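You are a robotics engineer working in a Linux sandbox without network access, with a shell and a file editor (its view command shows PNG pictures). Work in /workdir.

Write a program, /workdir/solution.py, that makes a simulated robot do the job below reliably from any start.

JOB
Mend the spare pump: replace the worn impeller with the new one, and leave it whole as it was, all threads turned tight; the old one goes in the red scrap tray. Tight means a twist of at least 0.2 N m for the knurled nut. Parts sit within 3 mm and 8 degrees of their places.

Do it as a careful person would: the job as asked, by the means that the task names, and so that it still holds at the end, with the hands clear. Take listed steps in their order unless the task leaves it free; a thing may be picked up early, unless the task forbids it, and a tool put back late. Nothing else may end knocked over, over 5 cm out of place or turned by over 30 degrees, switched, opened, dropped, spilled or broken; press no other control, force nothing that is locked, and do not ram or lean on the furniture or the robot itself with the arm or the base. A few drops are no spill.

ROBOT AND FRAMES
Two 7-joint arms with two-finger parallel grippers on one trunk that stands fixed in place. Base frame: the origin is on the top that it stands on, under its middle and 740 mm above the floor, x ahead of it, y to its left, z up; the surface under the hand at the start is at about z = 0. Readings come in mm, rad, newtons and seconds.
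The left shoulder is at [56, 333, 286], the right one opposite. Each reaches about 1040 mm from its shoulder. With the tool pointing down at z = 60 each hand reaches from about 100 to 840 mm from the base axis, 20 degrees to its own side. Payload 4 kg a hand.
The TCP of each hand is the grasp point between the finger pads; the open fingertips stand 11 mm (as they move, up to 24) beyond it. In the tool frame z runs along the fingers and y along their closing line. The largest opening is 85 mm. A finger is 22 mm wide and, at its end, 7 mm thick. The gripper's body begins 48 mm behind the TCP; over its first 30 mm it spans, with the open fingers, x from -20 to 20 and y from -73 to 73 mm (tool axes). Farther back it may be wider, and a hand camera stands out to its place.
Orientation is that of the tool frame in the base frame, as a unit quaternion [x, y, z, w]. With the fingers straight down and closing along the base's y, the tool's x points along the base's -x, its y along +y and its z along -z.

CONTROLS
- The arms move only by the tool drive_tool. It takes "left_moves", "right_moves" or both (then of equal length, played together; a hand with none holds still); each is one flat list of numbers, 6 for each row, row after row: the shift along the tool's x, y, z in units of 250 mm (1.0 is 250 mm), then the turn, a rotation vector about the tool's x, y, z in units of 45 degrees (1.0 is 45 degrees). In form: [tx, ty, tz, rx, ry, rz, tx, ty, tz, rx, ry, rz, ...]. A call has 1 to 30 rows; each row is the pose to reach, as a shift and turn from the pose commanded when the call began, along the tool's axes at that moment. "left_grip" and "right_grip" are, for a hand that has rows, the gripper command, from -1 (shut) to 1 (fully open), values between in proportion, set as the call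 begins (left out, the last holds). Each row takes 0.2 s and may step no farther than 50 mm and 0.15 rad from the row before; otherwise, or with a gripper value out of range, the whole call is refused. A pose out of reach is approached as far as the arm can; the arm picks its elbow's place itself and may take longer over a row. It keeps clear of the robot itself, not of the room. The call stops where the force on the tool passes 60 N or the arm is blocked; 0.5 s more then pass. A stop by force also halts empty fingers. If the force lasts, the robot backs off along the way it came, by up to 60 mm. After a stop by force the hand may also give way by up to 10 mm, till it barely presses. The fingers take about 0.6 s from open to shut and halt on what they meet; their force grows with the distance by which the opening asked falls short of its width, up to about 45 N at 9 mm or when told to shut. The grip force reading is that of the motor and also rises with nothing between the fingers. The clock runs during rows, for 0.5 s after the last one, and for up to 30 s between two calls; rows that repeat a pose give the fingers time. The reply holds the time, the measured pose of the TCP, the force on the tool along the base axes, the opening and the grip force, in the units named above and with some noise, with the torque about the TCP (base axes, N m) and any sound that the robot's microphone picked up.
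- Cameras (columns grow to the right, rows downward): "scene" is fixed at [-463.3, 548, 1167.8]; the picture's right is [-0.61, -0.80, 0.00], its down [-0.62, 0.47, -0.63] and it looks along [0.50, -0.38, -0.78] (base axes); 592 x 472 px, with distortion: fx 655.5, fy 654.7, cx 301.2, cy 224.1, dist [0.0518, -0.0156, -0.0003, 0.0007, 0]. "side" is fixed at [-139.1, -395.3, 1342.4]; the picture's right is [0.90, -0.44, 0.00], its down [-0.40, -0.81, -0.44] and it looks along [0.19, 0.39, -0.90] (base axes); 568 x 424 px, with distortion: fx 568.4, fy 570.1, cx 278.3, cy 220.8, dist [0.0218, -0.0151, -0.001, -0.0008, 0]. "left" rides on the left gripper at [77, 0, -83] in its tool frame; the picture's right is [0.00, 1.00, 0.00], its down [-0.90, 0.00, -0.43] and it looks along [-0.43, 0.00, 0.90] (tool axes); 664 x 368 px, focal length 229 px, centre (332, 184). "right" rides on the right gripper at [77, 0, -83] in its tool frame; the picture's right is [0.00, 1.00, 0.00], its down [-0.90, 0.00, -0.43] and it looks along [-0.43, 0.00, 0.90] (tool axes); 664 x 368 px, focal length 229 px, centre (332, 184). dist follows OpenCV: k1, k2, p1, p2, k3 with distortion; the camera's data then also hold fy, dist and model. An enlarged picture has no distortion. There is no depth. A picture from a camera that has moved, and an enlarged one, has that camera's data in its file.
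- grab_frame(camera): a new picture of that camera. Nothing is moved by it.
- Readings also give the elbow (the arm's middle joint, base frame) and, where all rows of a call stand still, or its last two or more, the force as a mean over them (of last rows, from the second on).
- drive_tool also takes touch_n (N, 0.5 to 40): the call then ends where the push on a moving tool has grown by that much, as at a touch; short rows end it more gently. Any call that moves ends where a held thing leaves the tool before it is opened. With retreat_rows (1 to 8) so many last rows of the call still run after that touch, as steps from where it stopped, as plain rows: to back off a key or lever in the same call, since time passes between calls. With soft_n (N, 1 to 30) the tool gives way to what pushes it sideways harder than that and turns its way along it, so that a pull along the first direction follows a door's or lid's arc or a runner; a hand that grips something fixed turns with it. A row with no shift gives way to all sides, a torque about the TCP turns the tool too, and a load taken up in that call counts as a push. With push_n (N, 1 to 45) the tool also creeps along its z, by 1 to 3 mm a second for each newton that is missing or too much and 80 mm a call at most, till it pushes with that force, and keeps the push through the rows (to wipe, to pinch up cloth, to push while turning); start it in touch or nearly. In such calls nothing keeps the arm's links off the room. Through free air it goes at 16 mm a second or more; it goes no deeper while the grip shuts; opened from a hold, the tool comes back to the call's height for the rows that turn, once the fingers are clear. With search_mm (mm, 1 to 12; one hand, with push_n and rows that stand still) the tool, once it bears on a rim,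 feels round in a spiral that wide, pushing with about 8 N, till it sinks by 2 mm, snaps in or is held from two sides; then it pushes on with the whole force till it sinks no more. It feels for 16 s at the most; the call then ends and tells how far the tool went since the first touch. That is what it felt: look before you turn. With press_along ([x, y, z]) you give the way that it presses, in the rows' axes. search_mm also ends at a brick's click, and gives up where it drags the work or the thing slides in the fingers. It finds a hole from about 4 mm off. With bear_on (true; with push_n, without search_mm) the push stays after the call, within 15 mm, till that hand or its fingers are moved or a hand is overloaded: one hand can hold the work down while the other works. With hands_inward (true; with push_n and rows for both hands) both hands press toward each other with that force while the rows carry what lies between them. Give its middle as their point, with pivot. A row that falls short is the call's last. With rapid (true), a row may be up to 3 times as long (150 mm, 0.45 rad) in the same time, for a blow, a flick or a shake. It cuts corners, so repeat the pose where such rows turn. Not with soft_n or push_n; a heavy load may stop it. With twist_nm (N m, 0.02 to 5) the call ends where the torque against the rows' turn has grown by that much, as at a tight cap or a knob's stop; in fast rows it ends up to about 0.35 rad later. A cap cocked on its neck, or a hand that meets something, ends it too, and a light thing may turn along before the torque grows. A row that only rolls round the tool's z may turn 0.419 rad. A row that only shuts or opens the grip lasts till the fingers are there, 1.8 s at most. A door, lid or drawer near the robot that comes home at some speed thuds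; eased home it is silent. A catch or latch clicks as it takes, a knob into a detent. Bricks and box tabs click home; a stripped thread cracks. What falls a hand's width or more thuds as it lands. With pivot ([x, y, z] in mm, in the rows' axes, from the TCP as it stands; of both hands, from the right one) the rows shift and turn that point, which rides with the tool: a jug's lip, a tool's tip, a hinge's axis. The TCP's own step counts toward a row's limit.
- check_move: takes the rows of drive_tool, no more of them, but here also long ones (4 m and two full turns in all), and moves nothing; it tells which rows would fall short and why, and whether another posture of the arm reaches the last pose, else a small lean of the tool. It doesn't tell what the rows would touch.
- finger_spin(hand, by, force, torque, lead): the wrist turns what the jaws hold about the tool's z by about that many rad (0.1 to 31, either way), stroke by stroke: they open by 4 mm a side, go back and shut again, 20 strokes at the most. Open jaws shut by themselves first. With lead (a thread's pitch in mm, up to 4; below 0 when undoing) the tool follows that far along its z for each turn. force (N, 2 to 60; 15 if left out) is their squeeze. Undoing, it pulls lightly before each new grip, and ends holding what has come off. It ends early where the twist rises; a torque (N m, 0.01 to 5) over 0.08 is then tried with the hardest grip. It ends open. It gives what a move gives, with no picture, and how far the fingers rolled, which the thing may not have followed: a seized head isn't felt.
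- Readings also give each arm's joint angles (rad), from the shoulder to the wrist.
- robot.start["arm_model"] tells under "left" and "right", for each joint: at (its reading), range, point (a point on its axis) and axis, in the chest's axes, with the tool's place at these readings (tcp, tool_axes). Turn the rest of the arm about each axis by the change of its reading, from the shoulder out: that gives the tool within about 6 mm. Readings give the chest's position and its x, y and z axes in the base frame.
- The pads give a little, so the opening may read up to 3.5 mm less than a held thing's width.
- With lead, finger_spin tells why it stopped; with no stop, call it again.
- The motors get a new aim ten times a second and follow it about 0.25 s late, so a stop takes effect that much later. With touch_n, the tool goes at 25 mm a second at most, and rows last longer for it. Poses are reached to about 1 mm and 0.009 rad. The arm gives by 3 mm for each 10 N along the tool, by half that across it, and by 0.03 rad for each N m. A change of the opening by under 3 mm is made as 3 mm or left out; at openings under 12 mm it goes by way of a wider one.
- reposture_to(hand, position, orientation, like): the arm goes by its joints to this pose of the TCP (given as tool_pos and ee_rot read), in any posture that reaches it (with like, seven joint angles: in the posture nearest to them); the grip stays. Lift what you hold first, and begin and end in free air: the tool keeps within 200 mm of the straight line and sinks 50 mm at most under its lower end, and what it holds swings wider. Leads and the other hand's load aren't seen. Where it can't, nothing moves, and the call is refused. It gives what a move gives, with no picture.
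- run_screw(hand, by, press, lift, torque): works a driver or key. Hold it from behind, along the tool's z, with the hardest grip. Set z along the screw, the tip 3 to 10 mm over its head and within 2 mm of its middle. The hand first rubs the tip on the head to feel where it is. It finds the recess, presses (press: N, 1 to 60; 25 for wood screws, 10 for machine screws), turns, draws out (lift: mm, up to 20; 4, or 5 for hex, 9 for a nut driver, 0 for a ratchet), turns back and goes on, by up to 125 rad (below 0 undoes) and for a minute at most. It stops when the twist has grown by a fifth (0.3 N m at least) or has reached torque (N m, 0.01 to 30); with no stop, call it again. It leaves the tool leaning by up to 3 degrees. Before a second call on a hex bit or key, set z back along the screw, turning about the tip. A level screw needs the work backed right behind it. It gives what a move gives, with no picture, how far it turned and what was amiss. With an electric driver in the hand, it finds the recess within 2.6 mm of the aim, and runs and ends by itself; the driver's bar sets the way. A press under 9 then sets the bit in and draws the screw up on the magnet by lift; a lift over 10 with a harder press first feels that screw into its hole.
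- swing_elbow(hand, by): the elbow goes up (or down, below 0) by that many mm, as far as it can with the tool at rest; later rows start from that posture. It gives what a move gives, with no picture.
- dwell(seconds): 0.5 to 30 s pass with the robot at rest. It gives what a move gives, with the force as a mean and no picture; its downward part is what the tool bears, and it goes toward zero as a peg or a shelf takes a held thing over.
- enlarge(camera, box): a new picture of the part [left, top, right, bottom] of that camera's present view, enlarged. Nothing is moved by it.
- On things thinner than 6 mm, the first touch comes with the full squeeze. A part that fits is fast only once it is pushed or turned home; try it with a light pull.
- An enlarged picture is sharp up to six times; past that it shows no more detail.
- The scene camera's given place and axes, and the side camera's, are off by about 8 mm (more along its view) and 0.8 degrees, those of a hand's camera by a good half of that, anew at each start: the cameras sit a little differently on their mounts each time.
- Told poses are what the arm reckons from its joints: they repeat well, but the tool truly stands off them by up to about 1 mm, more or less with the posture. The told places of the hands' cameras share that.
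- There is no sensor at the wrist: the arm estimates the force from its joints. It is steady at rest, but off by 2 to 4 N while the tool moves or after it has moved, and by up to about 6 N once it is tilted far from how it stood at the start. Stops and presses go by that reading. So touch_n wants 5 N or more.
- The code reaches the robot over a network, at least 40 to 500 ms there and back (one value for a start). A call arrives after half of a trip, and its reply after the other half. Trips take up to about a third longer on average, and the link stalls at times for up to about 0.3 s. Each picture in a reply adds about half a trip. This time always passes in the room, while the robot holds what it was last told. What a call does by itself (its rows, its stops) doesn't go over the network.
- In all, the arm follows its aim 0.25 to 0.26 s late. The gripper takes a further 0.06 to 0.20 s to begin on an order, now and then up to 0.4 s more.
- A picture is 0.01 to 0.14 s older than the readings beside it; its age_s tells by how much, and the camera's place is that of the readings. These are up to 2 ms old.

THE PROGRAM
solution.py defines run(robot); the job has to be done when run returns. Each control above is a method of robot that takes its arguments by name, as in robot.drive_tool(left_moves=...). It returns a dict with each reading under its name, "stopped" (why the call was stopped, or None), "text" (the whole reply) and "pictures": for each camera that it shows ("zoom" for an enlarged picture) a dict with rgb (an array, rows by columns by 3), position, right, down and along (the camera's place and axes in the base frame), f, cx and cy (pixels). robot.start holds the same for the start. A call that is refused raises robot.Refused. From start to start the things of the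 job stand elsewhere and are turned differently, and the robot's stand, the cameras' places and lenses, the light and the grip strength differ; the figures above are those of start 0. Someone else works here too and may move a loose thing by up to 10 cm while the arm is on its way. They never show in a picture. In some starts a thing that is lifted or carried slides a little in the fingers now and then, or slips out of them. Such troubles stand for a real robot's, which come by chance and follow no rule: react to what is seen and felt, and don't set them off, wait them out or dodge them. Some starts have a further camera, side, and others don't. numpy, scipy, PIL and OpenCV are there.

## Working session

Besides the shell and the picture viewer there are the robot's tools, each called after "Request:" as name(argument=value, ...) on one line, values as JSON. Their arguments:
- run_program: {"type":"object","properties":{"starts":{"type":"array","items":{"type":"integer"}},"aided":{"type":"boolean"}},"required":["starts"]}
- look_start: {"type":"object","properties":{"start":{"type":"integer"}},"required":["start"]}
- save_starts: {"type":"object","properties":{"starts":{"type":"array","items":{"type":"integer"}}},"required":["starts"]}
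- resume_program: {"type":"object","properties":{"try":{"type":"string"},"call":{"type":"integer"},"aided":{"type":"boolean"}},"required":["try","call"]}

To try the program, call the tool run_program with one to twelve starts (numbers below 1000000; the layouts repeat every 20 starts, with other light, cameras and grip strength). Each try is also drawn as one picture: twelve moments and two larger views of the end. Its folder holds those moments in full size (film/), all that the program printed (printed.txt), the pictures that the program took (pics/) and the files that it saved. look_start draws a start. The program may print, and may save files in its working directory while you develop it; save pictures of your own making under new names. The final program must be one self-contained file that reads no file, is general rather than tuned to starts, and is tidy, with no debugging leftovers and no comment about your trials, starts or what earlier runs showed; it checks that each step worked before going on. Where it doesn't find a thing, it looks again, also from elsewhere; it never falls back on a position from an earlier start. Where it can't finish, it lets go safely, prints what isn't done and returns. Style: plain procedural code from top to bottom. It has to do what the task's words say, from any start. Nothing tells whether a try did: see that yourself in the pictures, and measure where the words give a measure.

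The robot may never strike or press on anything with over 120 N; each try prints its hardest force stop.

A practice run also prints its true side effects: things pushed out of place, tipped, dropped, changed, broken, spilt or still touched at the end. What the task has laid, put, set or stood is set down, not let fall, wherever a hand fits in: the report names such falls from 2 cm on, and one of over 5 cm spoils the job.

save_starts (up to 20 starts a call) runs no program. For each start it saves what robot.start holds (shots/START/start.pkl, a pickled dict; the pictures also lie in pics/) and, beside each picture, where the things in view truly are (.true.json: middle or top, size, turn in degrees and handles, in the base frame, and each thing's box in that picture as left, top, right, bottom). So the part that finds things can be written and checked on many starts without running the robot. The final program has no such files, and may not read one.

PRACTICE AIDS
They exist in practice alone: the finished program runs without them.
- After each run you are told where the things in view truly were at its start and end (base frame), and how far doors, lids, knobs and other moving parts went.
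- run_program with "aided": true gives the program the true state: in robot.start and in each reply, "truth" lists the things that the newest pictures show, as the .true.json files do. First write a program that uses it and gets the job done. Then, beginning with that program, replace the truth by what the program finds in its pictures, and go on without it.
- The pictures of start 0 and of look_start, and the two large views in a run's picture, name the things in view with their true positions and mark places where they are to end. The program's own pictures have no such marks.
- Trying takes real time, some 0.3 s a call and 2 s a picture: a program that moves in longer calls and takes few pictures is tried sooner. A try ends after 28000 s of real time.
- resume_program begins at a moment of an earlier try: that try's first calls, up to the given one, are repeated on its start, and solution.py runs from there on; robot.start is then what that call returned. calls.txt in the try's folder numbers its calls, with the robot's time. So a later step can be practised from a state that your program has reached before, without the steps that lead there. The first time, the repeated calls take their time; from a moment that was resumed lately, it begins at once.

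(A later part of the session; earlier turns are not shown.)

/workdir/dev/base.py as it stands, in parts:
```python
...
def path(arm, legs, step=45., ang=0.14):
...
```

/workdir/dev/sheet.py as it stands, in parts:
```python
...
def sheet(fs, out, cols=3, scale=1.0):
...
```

```bash
cd /workdir && ls && cat dev/base.py && ls runs && ls runs/014_start10
```

```text
dev
pics
runs
shots
solution.py
start0
view
import numpy as np, cv2, pickle
from types import SimpleNamespace
from scipy.spatial.transform import Rotation as Rot

TIP = 24.0
class Trouble(Exception): pass

def wrap(a, period=2 * np.pi):
    return (a + period / 2) % period - period / 2

def down(yaw):
    return Rot.from_euler('z', yaw).as_matrix() @ np.diag([-1.0, 1.0, -1.0])

def make_arm(robot, name):
    arm = SimpleNamespace(robot=robot, name=name, reply=robot.start, foot=np.array([60., 330. if name == 'left' else -330.]))
    resync(arm)
    return arm

def read(arm, key): return np.array(arm.reply[arm.name + '_' + key], float)
def measured(arm): return read(arm, 'tool_pos'), Rot.from_quat(read(arm, 'ee_rot')).as_matrix()
def yaw_of(R): return np.arctan2(-R[1, 0], -R[0, 0])
def resync(arm): arm.p, arm.R = measured(arm)
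def azimuth(arm, p): return np.arctan2(p[1] - arm.foot[1], p[0] - arm.foot[0])

def say(arm, tag):
    l, h = arm.reply, arm.name
    extra = {k: str(v)[:110] for k, v in l.items() if not k.startswith(('left_', 'right_', 'chest', 'left joints', 'right joints', 'stopped in')) and k not in ('text', 'truth', 'pictures', 'clock', 'stopped')}
    p, R = measured(arm)
    print(tag, 't', l['clock'], p, 'yaw %.1f' % np.degrees(yaw_of(R)), 'tilt', np.round(np.degrees(R[:2, 2]), 1), 'F', l[h+'_ft_force'], 'Tz', l[h+'_wrist_torque'][2], 'w', l[h+'_grip_width'], 'j3/7', l[h+'_joint angles'][2], l[h+'_joint angles'][6], (l['stopped'] or '')[:70], extra or '')

def rows_for(arm, poses):
    out = []
    for p, R in poses:
        out += list(arm.R.T @ (p - arm.p) / 250) + list(Rot.from_matrix(arm.R.T @ R).as_rotvec() / (np.pi / 4))
    return [float(x) for x in out]

def path(arm, legs, step=45., ang=0.14):
    poses, p0, y0 = [], arm.p, yaw_of(arm.R)
    for p, turn in legs:
        p = np.array(p, float)
        a = 0.41 if np.linalg.norm(p - p0) < 1e-6 else ang
        n = int(max(1, np.ceil(np.linalg.norm(p - p0) / step), np.ceil(abs(turn) / a)))
        poses += [(p0 + (p - p0) * k / n, down(y0 + turn * k / n)) for k in range(1, n + 1)]
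        p0, y0 = p, y0 + turn
    return poses

def drive(arm, poses, grip=None, tag='', **kw):
    for i in range(0, len(poses), 30):
        part = poses[i:i + 30]
        a = {arm.name + '_moves': rows_for(arm, part)}
        if grip is not None: a[arm.name + '_grip'] = float(np.clip(grip / 42.5 - 1, -1, 1))
        arm.reply = arm.robot.drive_tool(**a, **kw)
        arm.p, arm.R = part[-1]
        say(arm, tag + ' %s' % np.round(arm.p, 1))
        short = any('out of reach' in k for k in arm.reply)
        if arm.reply['stopped'] or short or 'push_n' in kw:
            resync(arm)
            if short: raise Trouble('short')
            return False
    return True

def go(arm, p=None, turn=0., grip=None, step=45., ang=.14, hold=0, **kw):
    poses = path(arm, [(arm.p if p is None else p, turn)], step, ang)
    return drive(arm, poses + poses[-1:] * hold, grip, 'go', **kw)

def check(arm, legs):
    r = arm.robot.check_move(**{arm.name + '_moves': rows_for(arm, path(arm, legs, 400., 1.5))})
    return r['text']

def travel(arm, p, yaw=None, high=150., grip=None, period=2 * np.pi):
    """yaw None: camera on the far side."""
    p = np.array(p, float)
    j7 = read(arm, 'joint angles')[6]
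    ideal = j7 + azimuth(arm, p) - azimuth(arm, arm.p)
    turn = ideal if yaw is None else ideal + wrap(yaw - yaw_of(arm.R) - ideal, period)
    z = max(high, p[2])
    legs = [([*arm.p[:2], max(z, arm.p[2])], 0.), ([*p[:2], max(z, arm.p[2])], turn), (p, 0.)]
    t = check(arm, legs)
    if 'every row is in reach' not in t: raise Trouble(t)
    drive(arm, path(arm, legs), grip, 'travel')

def settle(arm, p, tol=0.25, n=4):
    p = np.array(p, float)
    for k in range(n):
        e = p - measured(arm)[0]
        if np.linalg.norm(e[:2]) < tol: break
        keepp = arm.p
        drive(arm, [(arm.p + e, arm.R)], tag='settle'); arm.p = keepp

def spin(arm, **kw):
    arm.reply = arm.robot.finger_spin(hand=arm.name, **kw)
    resync(arm); say(arm, 'spin %s' % kw)

def zoom(arm, P, half, name):
    cp = arm.p + arm.R @ [77, 0, -83]
    ax = arm.R @ np.array([[0,1,0],[-0.9015,0,-0.4328],[-0.4328,0,0.9015]]).T
    d = ax.T @ (np.array(P, float) - cp)
    u = 332 + 229.1 * d[0] / d[2]; v = 184 + 229.1 * d[1] / d[2]
    hh = half; hw = half * 664 / 368
    u = np.clip(u, hw, 664 - hw); v = np.clip(v, hh, 368 - hh)
    r = arm.robot.enlarge(camera=arm.name, box=[int(u - hw), int(v - hh), int(u + hw), int(v + hh)])
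    keep(name, r)
    return r

def keep(name, rep):
    pickle.dump(rep, open(name + '.pkl', 'wb'))
def tell(rep, *names, near=None):
    for t in rep.get('truth', []):
        if any(n in t['name'] for n in names) and (near is None or np.hypot(*(np.array(t['centre'][:2]) - near[:2])) < 30): print('   TRUTH', t['name'], t.get('centre'), t['yaw'], t.get('tilt'), t.get('foot_top_z'))

def posture(arm, p, yaw):
    """Joint angles with the elbow straight up, or None where the arm is too short or too folded."""
    r, h = np.hypot(*(np.array(p[:2]) - arm.foot)), p[2] + 309.5 - 285.8
    d = np.hypot(r, h)
    if not 246 < d < 725: return None
    bend = np.arccos((d * d - 420.8 ** 2 - 314.3 ** 2) / (2 * 420.8 * 314.3))
    lean = np.arctan2(r, h) - np.arctan2(314.3 * np.sin(bend), 420.8 + 314.3 * np.cos(bend))
    s = -1 if arm.name == 'left' else 1
    az = azimuth(arm, p)
    return [s * az, lean, 0., bend, 0., np.pi - lean - bend, s * wrap(yaw - az - np.pi)]

def hop(arm, p, yaw=None):
    p = np.array(p, float)
    yaw = azimuth(arm, p) + np.pi if yaw is None else yaw
    like = posture(arm, p, yaw)
    arm.reply = arm.robot.reposture_to(hand=arm.name, position=[float(x) for x in p], orientation=[float(x) for x in Rot.from_matrix(down(yaw)).as_quat()], like=[float(x) for x in like])
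    arm.p, arm.R = p, down(yaw)
    say(arm, 'hop %s %.1f' % (p, np.degrees(wrap(yaw)))); print('   like', np.round(like, 2), read(arm, 'joint angles'))

def travel(arm, p, yaw=None, high=140., grip=None):
    if arm.p[2] < high - 5: go(arm, [*arm.p[:2], high])
    hop(arm, [*p[:2], max(high, p[2])], yaw)
    if p[2] < high or grip is not None: go(arm, p, grip=grip)
002_start0
003_start0
004_start10
005_start10
006_start10
007_start10
008_start10
009_start10
010_start10
011_start10
012_start10
013_start10
014_start1
014_start10
014_start11
014_start17
014_start2
014_start3
014_start7
014_start9
cal_left_0.pkl
cal_left_1.pkl
cal_left_2.pkl
cal_left_3.pkl
cal_left_4.pkl
cal_left_5.pkl
cal_left_6.pkl
cal_right_0.pkl
cal_right_1.pkl
cal_right_2.pkl
cal_right_3.pkl
cal_right_4.pkl
cal_right_5.pkl
cal_right_6.pkl
calls.txt
film
film.png
park_left.pkl
park_right.pkl
pics
printed.txt
solution.py
survey2_left.pkl
survey2_right.pkl
survey_left.pkl
survey_right.pkl
```

```bash
cd /workdir && cat solution.py | tail -60 && cat dev/tab.py dev/sheet.py && python3 dev/tab.py
```

```text
    r = arm.robot.enlarge(camera=arm.name, box=[int(u - hw), int(v - hh), int(u + hw), int(v + hh)])
    keep(name, r)
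    return r

def keep(name, rep):
    pickle.dump(rep, open(name + '.pkl', 'wb'))
def tell(rep, *names, near=None):
    for t in rep.get('truth', []):
        if any(n in t['name'] for n in names) and (near is None or np.hypot(*(np.array(t['centre'][:2]) - near[:2])) < 30): print('   TRUTH', t['name'], t.get('centre'), t['yaw'], t.get('tilt'), t.get('foot_top_z'))

def posture(arm, p, yaw):
    """Joint angles with the elbow straight up, or None where the arm is too short or too folded."""
    r, h = np.hypot(*(np.array(p[:2]) - arm.foot)), p[2] + 309.5 - 285.8
    d = np.hypot(r, h)
    if not 246 < d < 725: return None
    bend = np.arccos((d * d - 420.8 ** 2 - 314.3 ** 2) / (2 * 420.8 * 314.3))
    lean = np.arctan2(r, h) - np.arctan2(314.3 * np.sin(bend), 420.8 + 314.3 * np.cos(bend))
    s = -1 if arm.name == 'left' else 1
    az = azimuth(arm, p)
    return [s * az, lean, 0., bend, 0., np.pi - lean - bend, s * wrap(yaw - az - np.pi)]

def hop(arm, p, yaw=None):
    p = np.array(p, float)
    yaw = azimuth(arm, p) + np.pi if yaw is None else yaw
    like = posture(arm, p, yaw)
    arm.reply = arm.robot.reposture_to(hand=arm.name, position=[float(x) for x in p], orientation=[float(x) for x in Rot.from_matrix(down(yaw)).as_quat()], like=[float(x) for x in like])
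    arm.p, arm.R = p, down(yaw)
    say(arm, 'hop %s %.1f' % (p, np.degrees(wrap(yaw)))); print('   like', np.round(like, 2), read(arm, 'joint angles'))

def travel(arm, p, yaw=None, high=140., grip=None):
    if arm.p[2] < high - 5: go(arm, [*arm.p[:2], high])
    hop(arm, [*p[:2], max(high, p[2])], yaw)
    if p[2] < high or grip is not None: go(arm, p, grip=grip)

def run(robot):
    L = make_arm(robot, 'left'); R = make_arm(robot, 'right')
    T = {t['name']: t for t in robot.start['truth']}
    C = np.array(T['wear plate']['centre'][:2])
    for A in (L, R):
        s = np.sign(A.foot[1])
        try: go(A, [360, np.clip(s * A.p[1], 150, 450) * s, 400])
        except Trouble: pass
        hop(A, [185, s * 547, 450])
    for A in (L, R):
        s = np.sign(A.foot[1])
        keep('park_' + A.name, robot.grab_frame(camera=A.name))
        hop(A, [330, s * 220, 380], np.pi)
        keep('survey_' + A.name, robot.enlarge(camera=A.name, box=[0, 0, 664, 368]))
        keep('survey2_' + A.name, robot.enlarge(camera=A.name, box=[132, 0, 532, 222]))
        k = 0
        for z, turns, shift in ((200, (-2.1, 0, 2.1), 0), (125, (2.4, 0.8, -0.8, -2.4), 0)):
            for t in turns:
                P = [*C, z]
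                yaw = azimuth(A, P) + np.pi + t
                if posture(A, P, yaw) is None: print('no posture', A.name, z, t); continue
                try: hop(A, P, yaw)
                except robot.Refused as e: print('refused', A.name, z, t, e); continue
                zoom(A, [*C, 66], 85 if z > 150 else 115, 'cal_%s_%d' % (A.name, k)); k += 1
        go(A, [*A.p[:2], 330])
        hop(A, [185, s * 547, 450])
import json,pickle,glob
for i in range(20):
    s=pickle.load(open(f'shots/{i}/start.pkl','rb'))
    d={}
    for f in glob.glob(f'shots/{i}/pics/*.true.json'):
        for th in json.load(open(f))['things']:
            d[th['name']]=(th.get('centre',th.get('top'))[:2],th['yaw'])
    print(i,'pump',d.get('wear plate'),'new',d.get('new impeller'),'tray',d.get('red scrap tray'),'leaf',d.get('leaflet'),'box',d.get('parts box'), 'cam',s['pictures']['scene']['position'],s['pictures']['side']['position'], set(d)-{'wear plate','new impeller','red scrap tray','leaflet','parts box','knurled nut','pump cover','scrap tray','worn impeller'})
import sys, glob
from PIL import Image, ImageDraw
def sheet(fs, out, cols=3, scale=1.0):
    ims=[Image.open(f).convert('RGB') for f in fs]
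    ims=[i.resize((int(i.width*scale),int(i.height*scale)),Image.LANCZOS) if scale!=1 else i for i in ims]
    w=max(i.width for i in ims); h=max(i.height for i in ims)
    cols=min(cols,len(ims))
    W=Image.new('RGB',(cols*w,((len(ims)+cols-1)//cols)*h))
    for j,(f,im) in enumerate(zip(fs,ims)):
        W.paste(im,((j%cols)*w,(j//cols)*h)); ImageDraw.Draw(W).text(((j%cols)*w+3,(j//cols)*h+3),f.split('/')[-1],fill=(0,255,0))
    W.save(out)
if __name__=='__main__':
    cols=int(sys.argv[1]); scale=float(sys.argv[2])
    sheet(sys.argv[3:], 'view/s.png', cols, scale)
0 pump ([210.0, 50.0], -90.0) new ([49.0, 183.0], 33.0) tray ([190.0, -220.0], -90.0) leaf ([499.0, 138.0], -86.0) box ([560.0, 490.0], -85.0) cam [-463.3  548.  1167.8] [-139.1 -395.3 1342.4] set()
1 pump ([160.0, 200.0], -90.0) new ([51.0, 122.0], -166.0) tray ([140.0, -70.0], -90.0) leaf ([462.0, 185.0], -81.0) box ([510.0, 640.0], -85.0) cam [ -39.5 -404.6  856. ] [-255.2  223.1 1429.7] set()
2 pump ([260.0, -200.0], -90.0) new ([205.0, 98.0], -63.0) tray ([240.0, -470.0], -90.0) leaf ([568.0, -264.0], -100.0) box None cam [-58.5 393.9 783.1] [ -71.4   90.9 1365.8] {'thread tape'}
3 pump ([210.0, 50.0], -90.0) new ([142.0, 188.0], 124.0) tray ([190.0, -220.0], -90.0) leaf ([520.0, -39.0], -90.0) box ([560.0, 490.0], -85.0) cam [865.1  97.9 699.1] [-138.5  529.8  775.8] set()
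4 pump ([210.0, 50.0], -90.0) new ([321.0, 176.0], -171.0) tray ([190.0, -220.0], -90.0) leaf ([502.0, 4.0], -95.0) box ([560.0, 490.0], -85.0) cam [ 48.  471.3 888.1] [-220.2 -168.4 1294.7] set()
5 pump ([210.0, 200.0], -90.0) new ([329.0, 435.0], -163.0) tray ([190.0, -70.0], -90.0) leaf ([498.0, 198.0], -93.0) box ([560.0, 640.0], -85.0) cam [-188.  -362.5  725.9] [ -80.2  160.4 1001.6] set()
6 pump ([210.0, 50.0], -90.0) new ([179.0, 196.0], 90.0) tray ([190.0, -220.0], -90.0) leaf ([495.0, -69.0], -96.0) box ([560.0, 490.0], -85.0) cam [875.9 359.3 713.7] [ -64.7  156.1 1037.6] set()
7 pump ([290.0, 134.0], -135.0) new ([567.0, 372.0], -170.0) tray ([209.0, 260.0], 135.0) leaf ([512.0, -48.0], -128.0) box None cam [-258.5   63.2  799.7] [ 432.9  136.8 1040.5] set()
8 pump ([260.0, -200.0], -90.0) new ([120.0, 1.0], -98.0) tray ([240.0, -470.0], -90.0) leaf ([562.0, -157.0], -91.0) box None cam [-275.   386.7 1118.7] [-240.8 -347.8 1356.4] {'thread tape'}
9 pump ([325.0, -170.0], -45.0) new ([297.0, 102.0], 48.0) tray ([502.0, -375.0], -45.0) leaf ([573.0, -28.0], -55.0) box None cam [ 722.6 -581.2  814.6] [  26.7 -106.3  947.4] set()
10 pump ([210.0, 50.0], -90.0) new ([199.0, 274.0], 133.0) tray ([190.0, -220.0], -90.0) leaf ([499.0, 160.0], -90.0) box ([560.0, 490.0], -85.0) cam [-141.7 -443.7  827.2] [-135.2  139.9 1005.1] set()
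11 pump ([210.0, 250.0], -90.0) new ([318.0, 496.0], -111.0) tray ([190.0, -20.0], -90.0) leaf ([543.0, 247.0], -91.0) box ([560.0, 690.0], -85.0) cam [ 52.4 946.3 717.7] [ 198.5   59.2 1031.7] set()
12 pump ([210.0, 250.0], -90.0) new ([292.0, 443.0], 56.0) tray ([190.0, -20.0], -90.0) leaf ([521.0, 168.0], -93.0) box ([560.0, 690.0], -85.0) cam [-137.  -276.4  749.8] [363.3 261.4 973.8] {'thread tape'}
13 pump ([210.0, 50.0], -90.0) new ([357.0, 330.0], 176.0) tray ([190.0, -220.0], -90.0) leaf ([502.0, 42.0], -98.0) box ([560.0, 490.0], -85.0) cam [-357.9 -370.   661.1] [-41.2 265.1 967.5] set()
14 pump ([210.0, 50.0], -90.0) new ([266.0, 219.0], -166.0) tray ([190.0, -220.0], -90.0) leaf ([500.0, -39.0], -99.0) box ([560.0, 490.0], -85.0) cam [-199.3 -404.9  803.5] [-122.2  251.4 1314.7] set()
15 pump ([210.0, 50.0], -90.0) new ([330.0, 382.0], 144.0) tray ([190.0, -220.0], -90.0) leaf ([533.0, 21.0], -95.0) box ([560.0, 490.0], -85.0) cam [-211.7 -323.1  860.4] [ 267.5  174.4 1426.6] set()
16 pump ([210.0, 50.0], -90.0) new ([291.0, 234.0], 106.0) tray ([190.0, -220.0], -90.0) leaf ([489.0, 32.0], -88.0) box ([560.0, 490.0], -85.0) cam [-189.4  573.4 1158.6] [-53.7 -74.9 981.3] set()
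17 pump ([210.0, 50.0], -90.0) new ([268.0, 204.0], 56.0) tray ([190.0, -220.0], -90.0) leaf ([495.0, -21.0], -93.0) box ([560.0, 490.0], -85.0) cam [-243.8  729.7  990.3] [  3.8 -63.6 986.7] set()
18 pump ([210.0, 50.0], -90.0) new ([75.0, 158.0], -65.0) tray ([190.0, -220.0], -90.0) leaf ([537.0, 182.0], -89.0) box ([560.0, 490.0], -85.0) cam [-270.8 -447.   832.9] [-127.6  235.9 1021.6] {'thread tape'}
19 pump ([210.0, 50.0], -90.0) new ([248.0, 205.0], 180.0) tray ([190.0, -220.0], -90.0) leaf ([493.0, 66.0], -79.0) box ([560.0, 490.0], -85.0) cam [-210.9  351.5  813.7] [   3.9 -231.9  961.5] set()
```

```bash
cd /workdir && mkdir -p view && cat > dev/dump.py <<'EOF'
import sys, pickle, os, numpy as np
from PIL import Image
sys.path.insert(0,'dev')
from sheet import sheet
def dump(fs, cols, scale):
    outs=[]
    for f in fs:
        r=pickle.load(open(f,'rb'))
        pic=r['pictures'].get('zoom') or list(r['pictures'].values())[0]
        o='view/_'+f.split('/')[-2].split('start')[-1]+'_'+os.path.basename(f)[:-4]+'.png'
        Image.fromarray(pic['rgb']).save(o); outs.append(o)
    sheet(outs,'view/s.png',cols,scale)
    for o in outs: os.remove(o)
if __name__=='__main__': dump(sys.argv[3:], int(sys.argv[1]), float(sys.argv[2]))
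EOF
python3 dev/dump.py 3 0.9 runs/014_start10/{park_left,survey_left,survey2_left,park_right,survey_right,survey2_right}.pkl runs/014_start10/cal_left_{0,1,2,3,4,5}.pkl
python3 - <<'EOF'
import pickle
r=pickle.load(open('/workdir/runs/014_start10/cal_left_3.pkl','rb'))
print({k:v for k,v in r['pictures']['zoom'].items() if k!='rgb'})
print(r['truth'])
print([k for k in r])
EOF
```

```text
{'position': array([228.4, 124.2, 208.6]), 'right': array([ 0.9692, -0.2463,  0.0042]), 'down': array([-0.2239, -0.8738,  0.4315]), 'along': array([-0.1026, -0.4193, -0.9021]), 'f': 366.6, 'cx': 332.8, 'cy': 166.4, 'age_s': 0.047}
[{'name': 'new impeller', 'centre': [199.0, 274.0, 13.0], 'size': [54.0, 54.0, 26.0], 'yaw': 133.0, 'tilt': 0, 'foot_top_z': [0.0, 26.0]}, {'name': 'wear plate', 'centre': [210.0, 50.0, 53.0], 'size': [68.0, 68.0, 18.0], 'yaw': -90.0, 'tilt': 0, 'foot_top_z': [44.0, 62.0]}, {'name': 'pump cover', 'centre': [200.0, 50.0, 66.0], 'size': [117.0, 112.0, 36.0], 'yaw': -90.0, 'tilt': 0, 'foot_top_z': [48.0, 84.0]}, {'name': 'knurled nut', 'centre': [237.0, 3.0, 63.0], 'size': [26.0, 26.0, 15.0], 'yaw': -90.0, 'tilt': 0, 'foot_top_z': [56.0, 71.0]}, {'name': 'knurled nut', 'centre': [237.0, 97.0, 63.0], 'size': [26.0, 26.0, 15.0], 'yaw': -90.0, 'tilt': 0, 'foot_top_z': [56.0, 71.0]}, {'name': 'knurled nut', 'centre': [156.0, 50.0, 63.0], 'size': [26.0, 26.0, 15.0], 'yaw': -90.0, 'tilt': 0, 'foot_top_z': [56.0, 71.0]}, {'name': 'worn impeller', 'centre': [210.0, 50.0, 45.0], 'size': [54.0, 54.0, 26.0], 'yaw': -90.0, 'tilt': 0, 'foot_top_z': [32.0, 58.0]}, {'name': 'red scrap tray', 'top': [190.0, -220.0, 4.0], 'size': [104.0, 134.0], 'yaw': -90.0}, {'name': 'scrap tray', 'centre': [190.0, -220.0, 15.0], 'size': [120.0, 150.0, 30.0], 'yaw': -90.0, 'tilt': 0, 'foot_top_z':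 [0.0, 30.0]}, {'name': 'leaflet', 'centre': [499.0, 160.0, 133.0], 'size': [420.0, 193.0, 265.0], 'yaw': -90.0, 'tilt': 0, 'foot_top_z': [0.0, 265.0]}]
['stopped', 'text', '1.60 times; it has an f, cx and cy of its own', 'truth', 'pictures']
```

View /workdir/view/s.png

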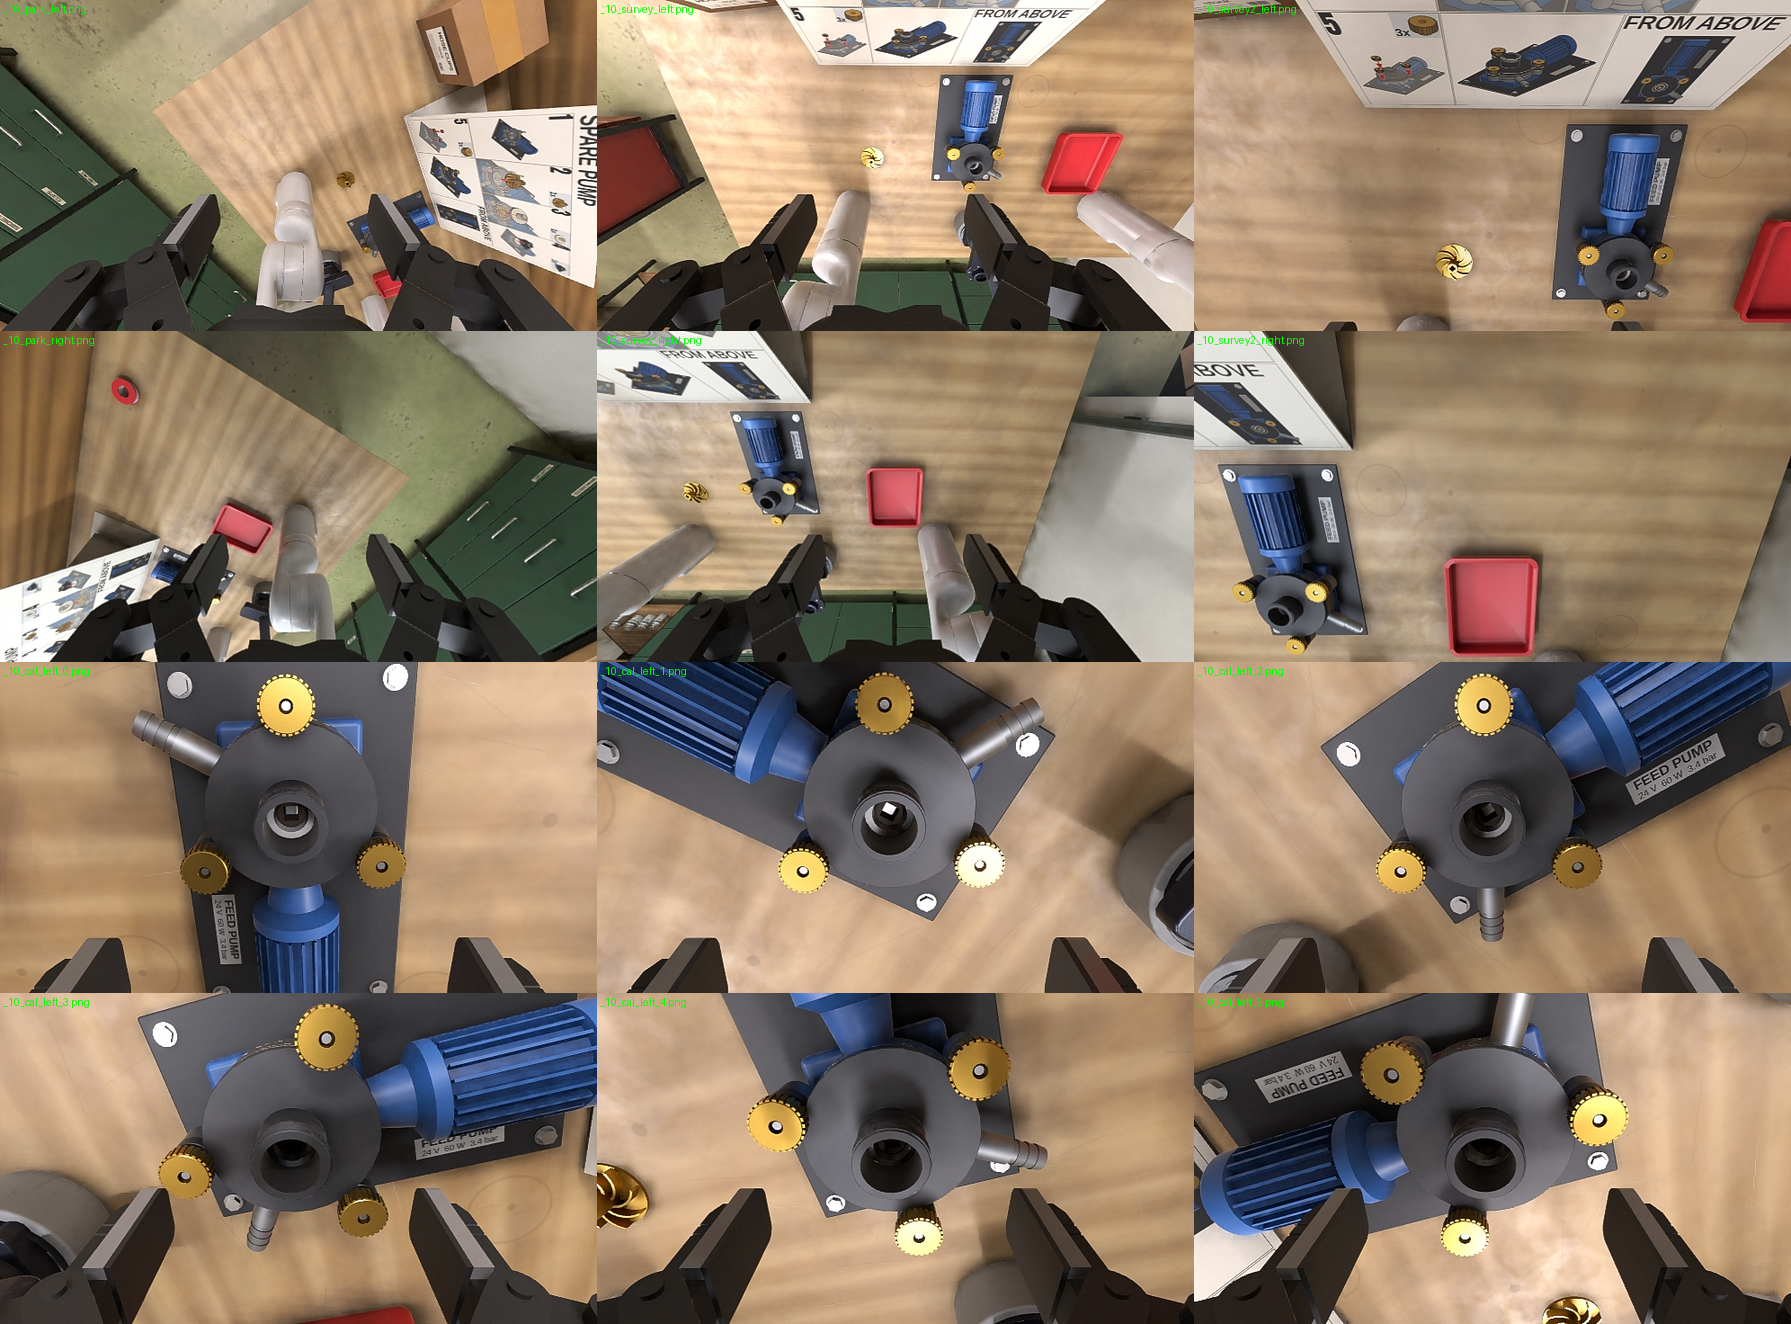

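```bash
cd /workdir && ls view pics | head -50; grep -l "leaf" runs/*/solution.py; ls runs/002_start0 runs/003_start0 runs/003_start0/pics runs/002_start0/pics
```

```text
pics:

view:
leaf.png
s.png
scene0.png
scene1.png
side0.png
side1.png
runs/002_start0/solution.py
runs/002_start0:
calls.txt
film
film.png
leaf.pkl
leaf0.pkl
leaf1.pkl
leaf2.pkl
leaf3.pkl
p0.pkl
p0z.pkl
p1.pkl
p1z.pkl
p2.pkl
p2z.pkl
pics
printed.txt
solution.py

runs/002_start0/pics:
000_left.json
000_left.png
000_right.json
000_right.png
000_scene.json
000_scene.png
000_side.json
000_side.png
005_left.json
005_left.png
006_zoom.json
006_zoom.png
007_zoom.json
007_zoom.png
008_zoom.json
008_zoom.png
009_zoom.json
009_zoom.png
012_left.json
012_left.png
013_zoom.json
013_zoom.png
016_left.json
016_left.png
017_zoom.json
017_zoom.png
020_left.json
020_left.png
021_zoom.json
021_zoom.png

runs/003_start0:
calls.txt
film
film.png
imp.pkl
l0.pkl
l1.pkl
l2.pkl
pics
printed.txt
pump.pkl
solution.py

runs/003_start0/pics:
000_left.json
000_left.png
000_right.json
000_right.png
000_scene.json
000_scene.png
000_side.json
000_side.png
005_left.json
005_left.png
006_zoom.json
006_zoom.png
007_zoom.json
007_zoom.png
008_zoom.json
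008_zoom.png
009_scene.json
009_scene.png
010_zoom.json
010_zoom.png
011_zoom.json
011_zoom.png
```

View /workdir/view/leaf.png

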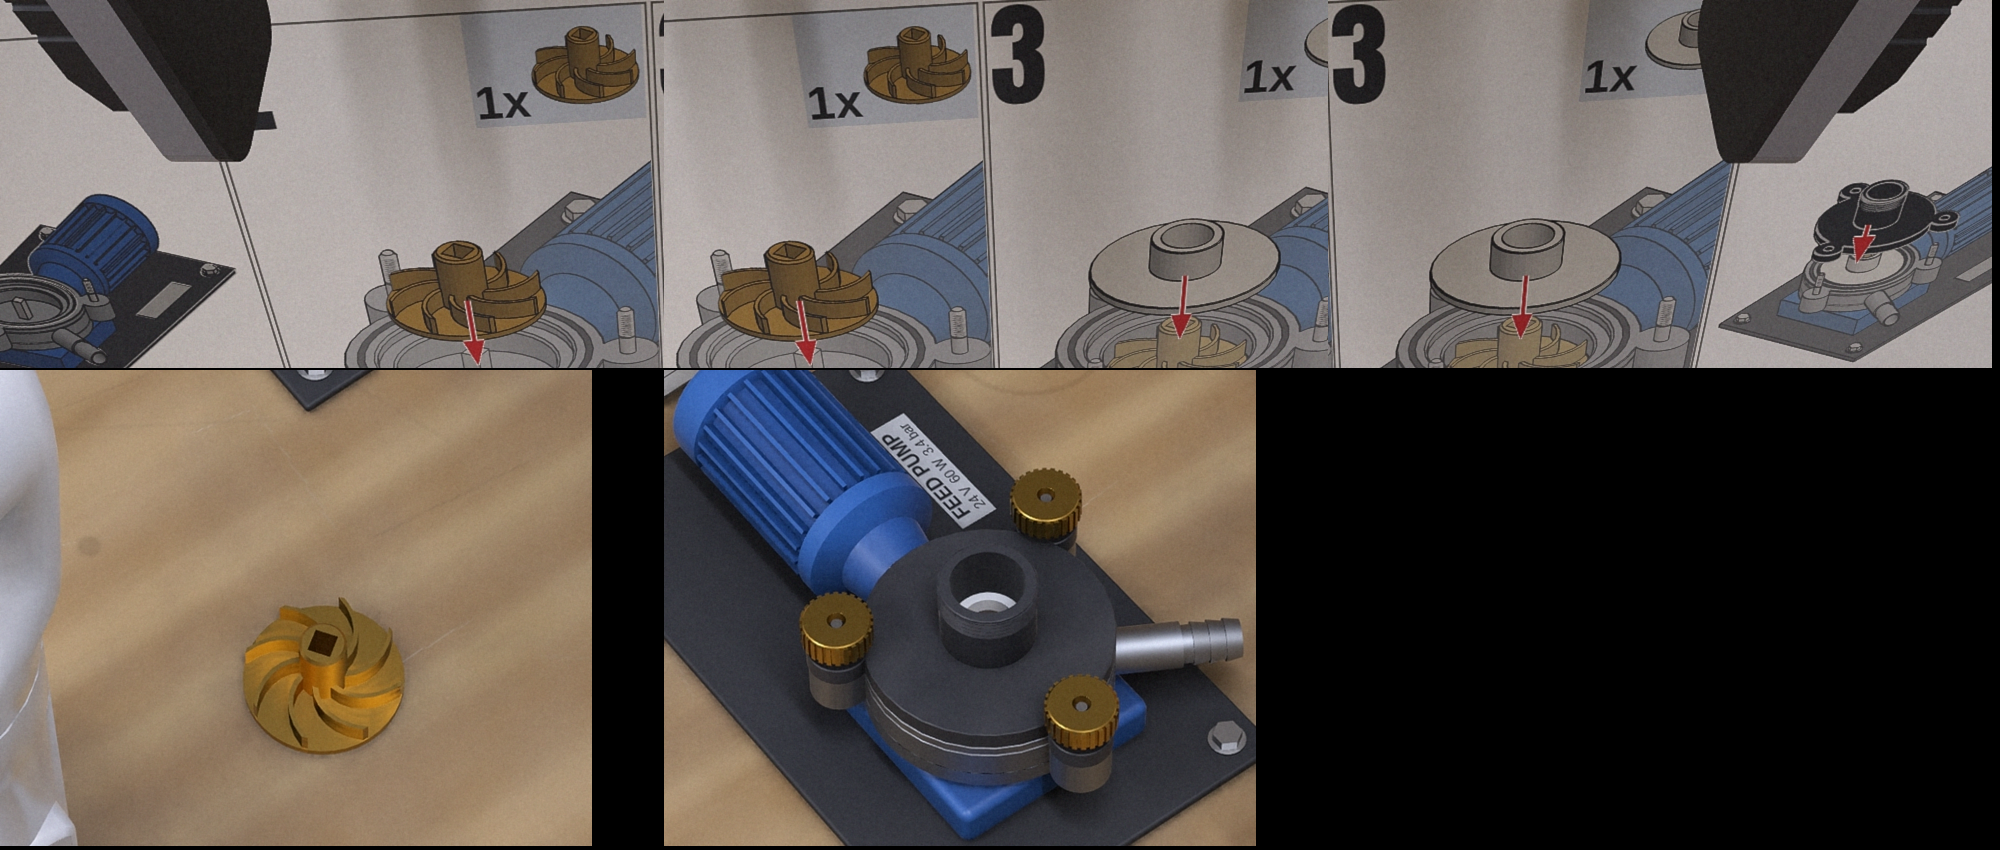

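```bash
cd /workdir && python3 dev/dump.py 3 0.9 runs/009_start10/{cover_on,cover_held,cover_table,plate_on,plate_held,plate_table,worn_on,worn_held,worn_tray,empty,shaft,stud3}.pkl runs/010_start10/{new_table,new_held}.pkl runs/006_start10/held.pkl
```

```text
(no output)
```

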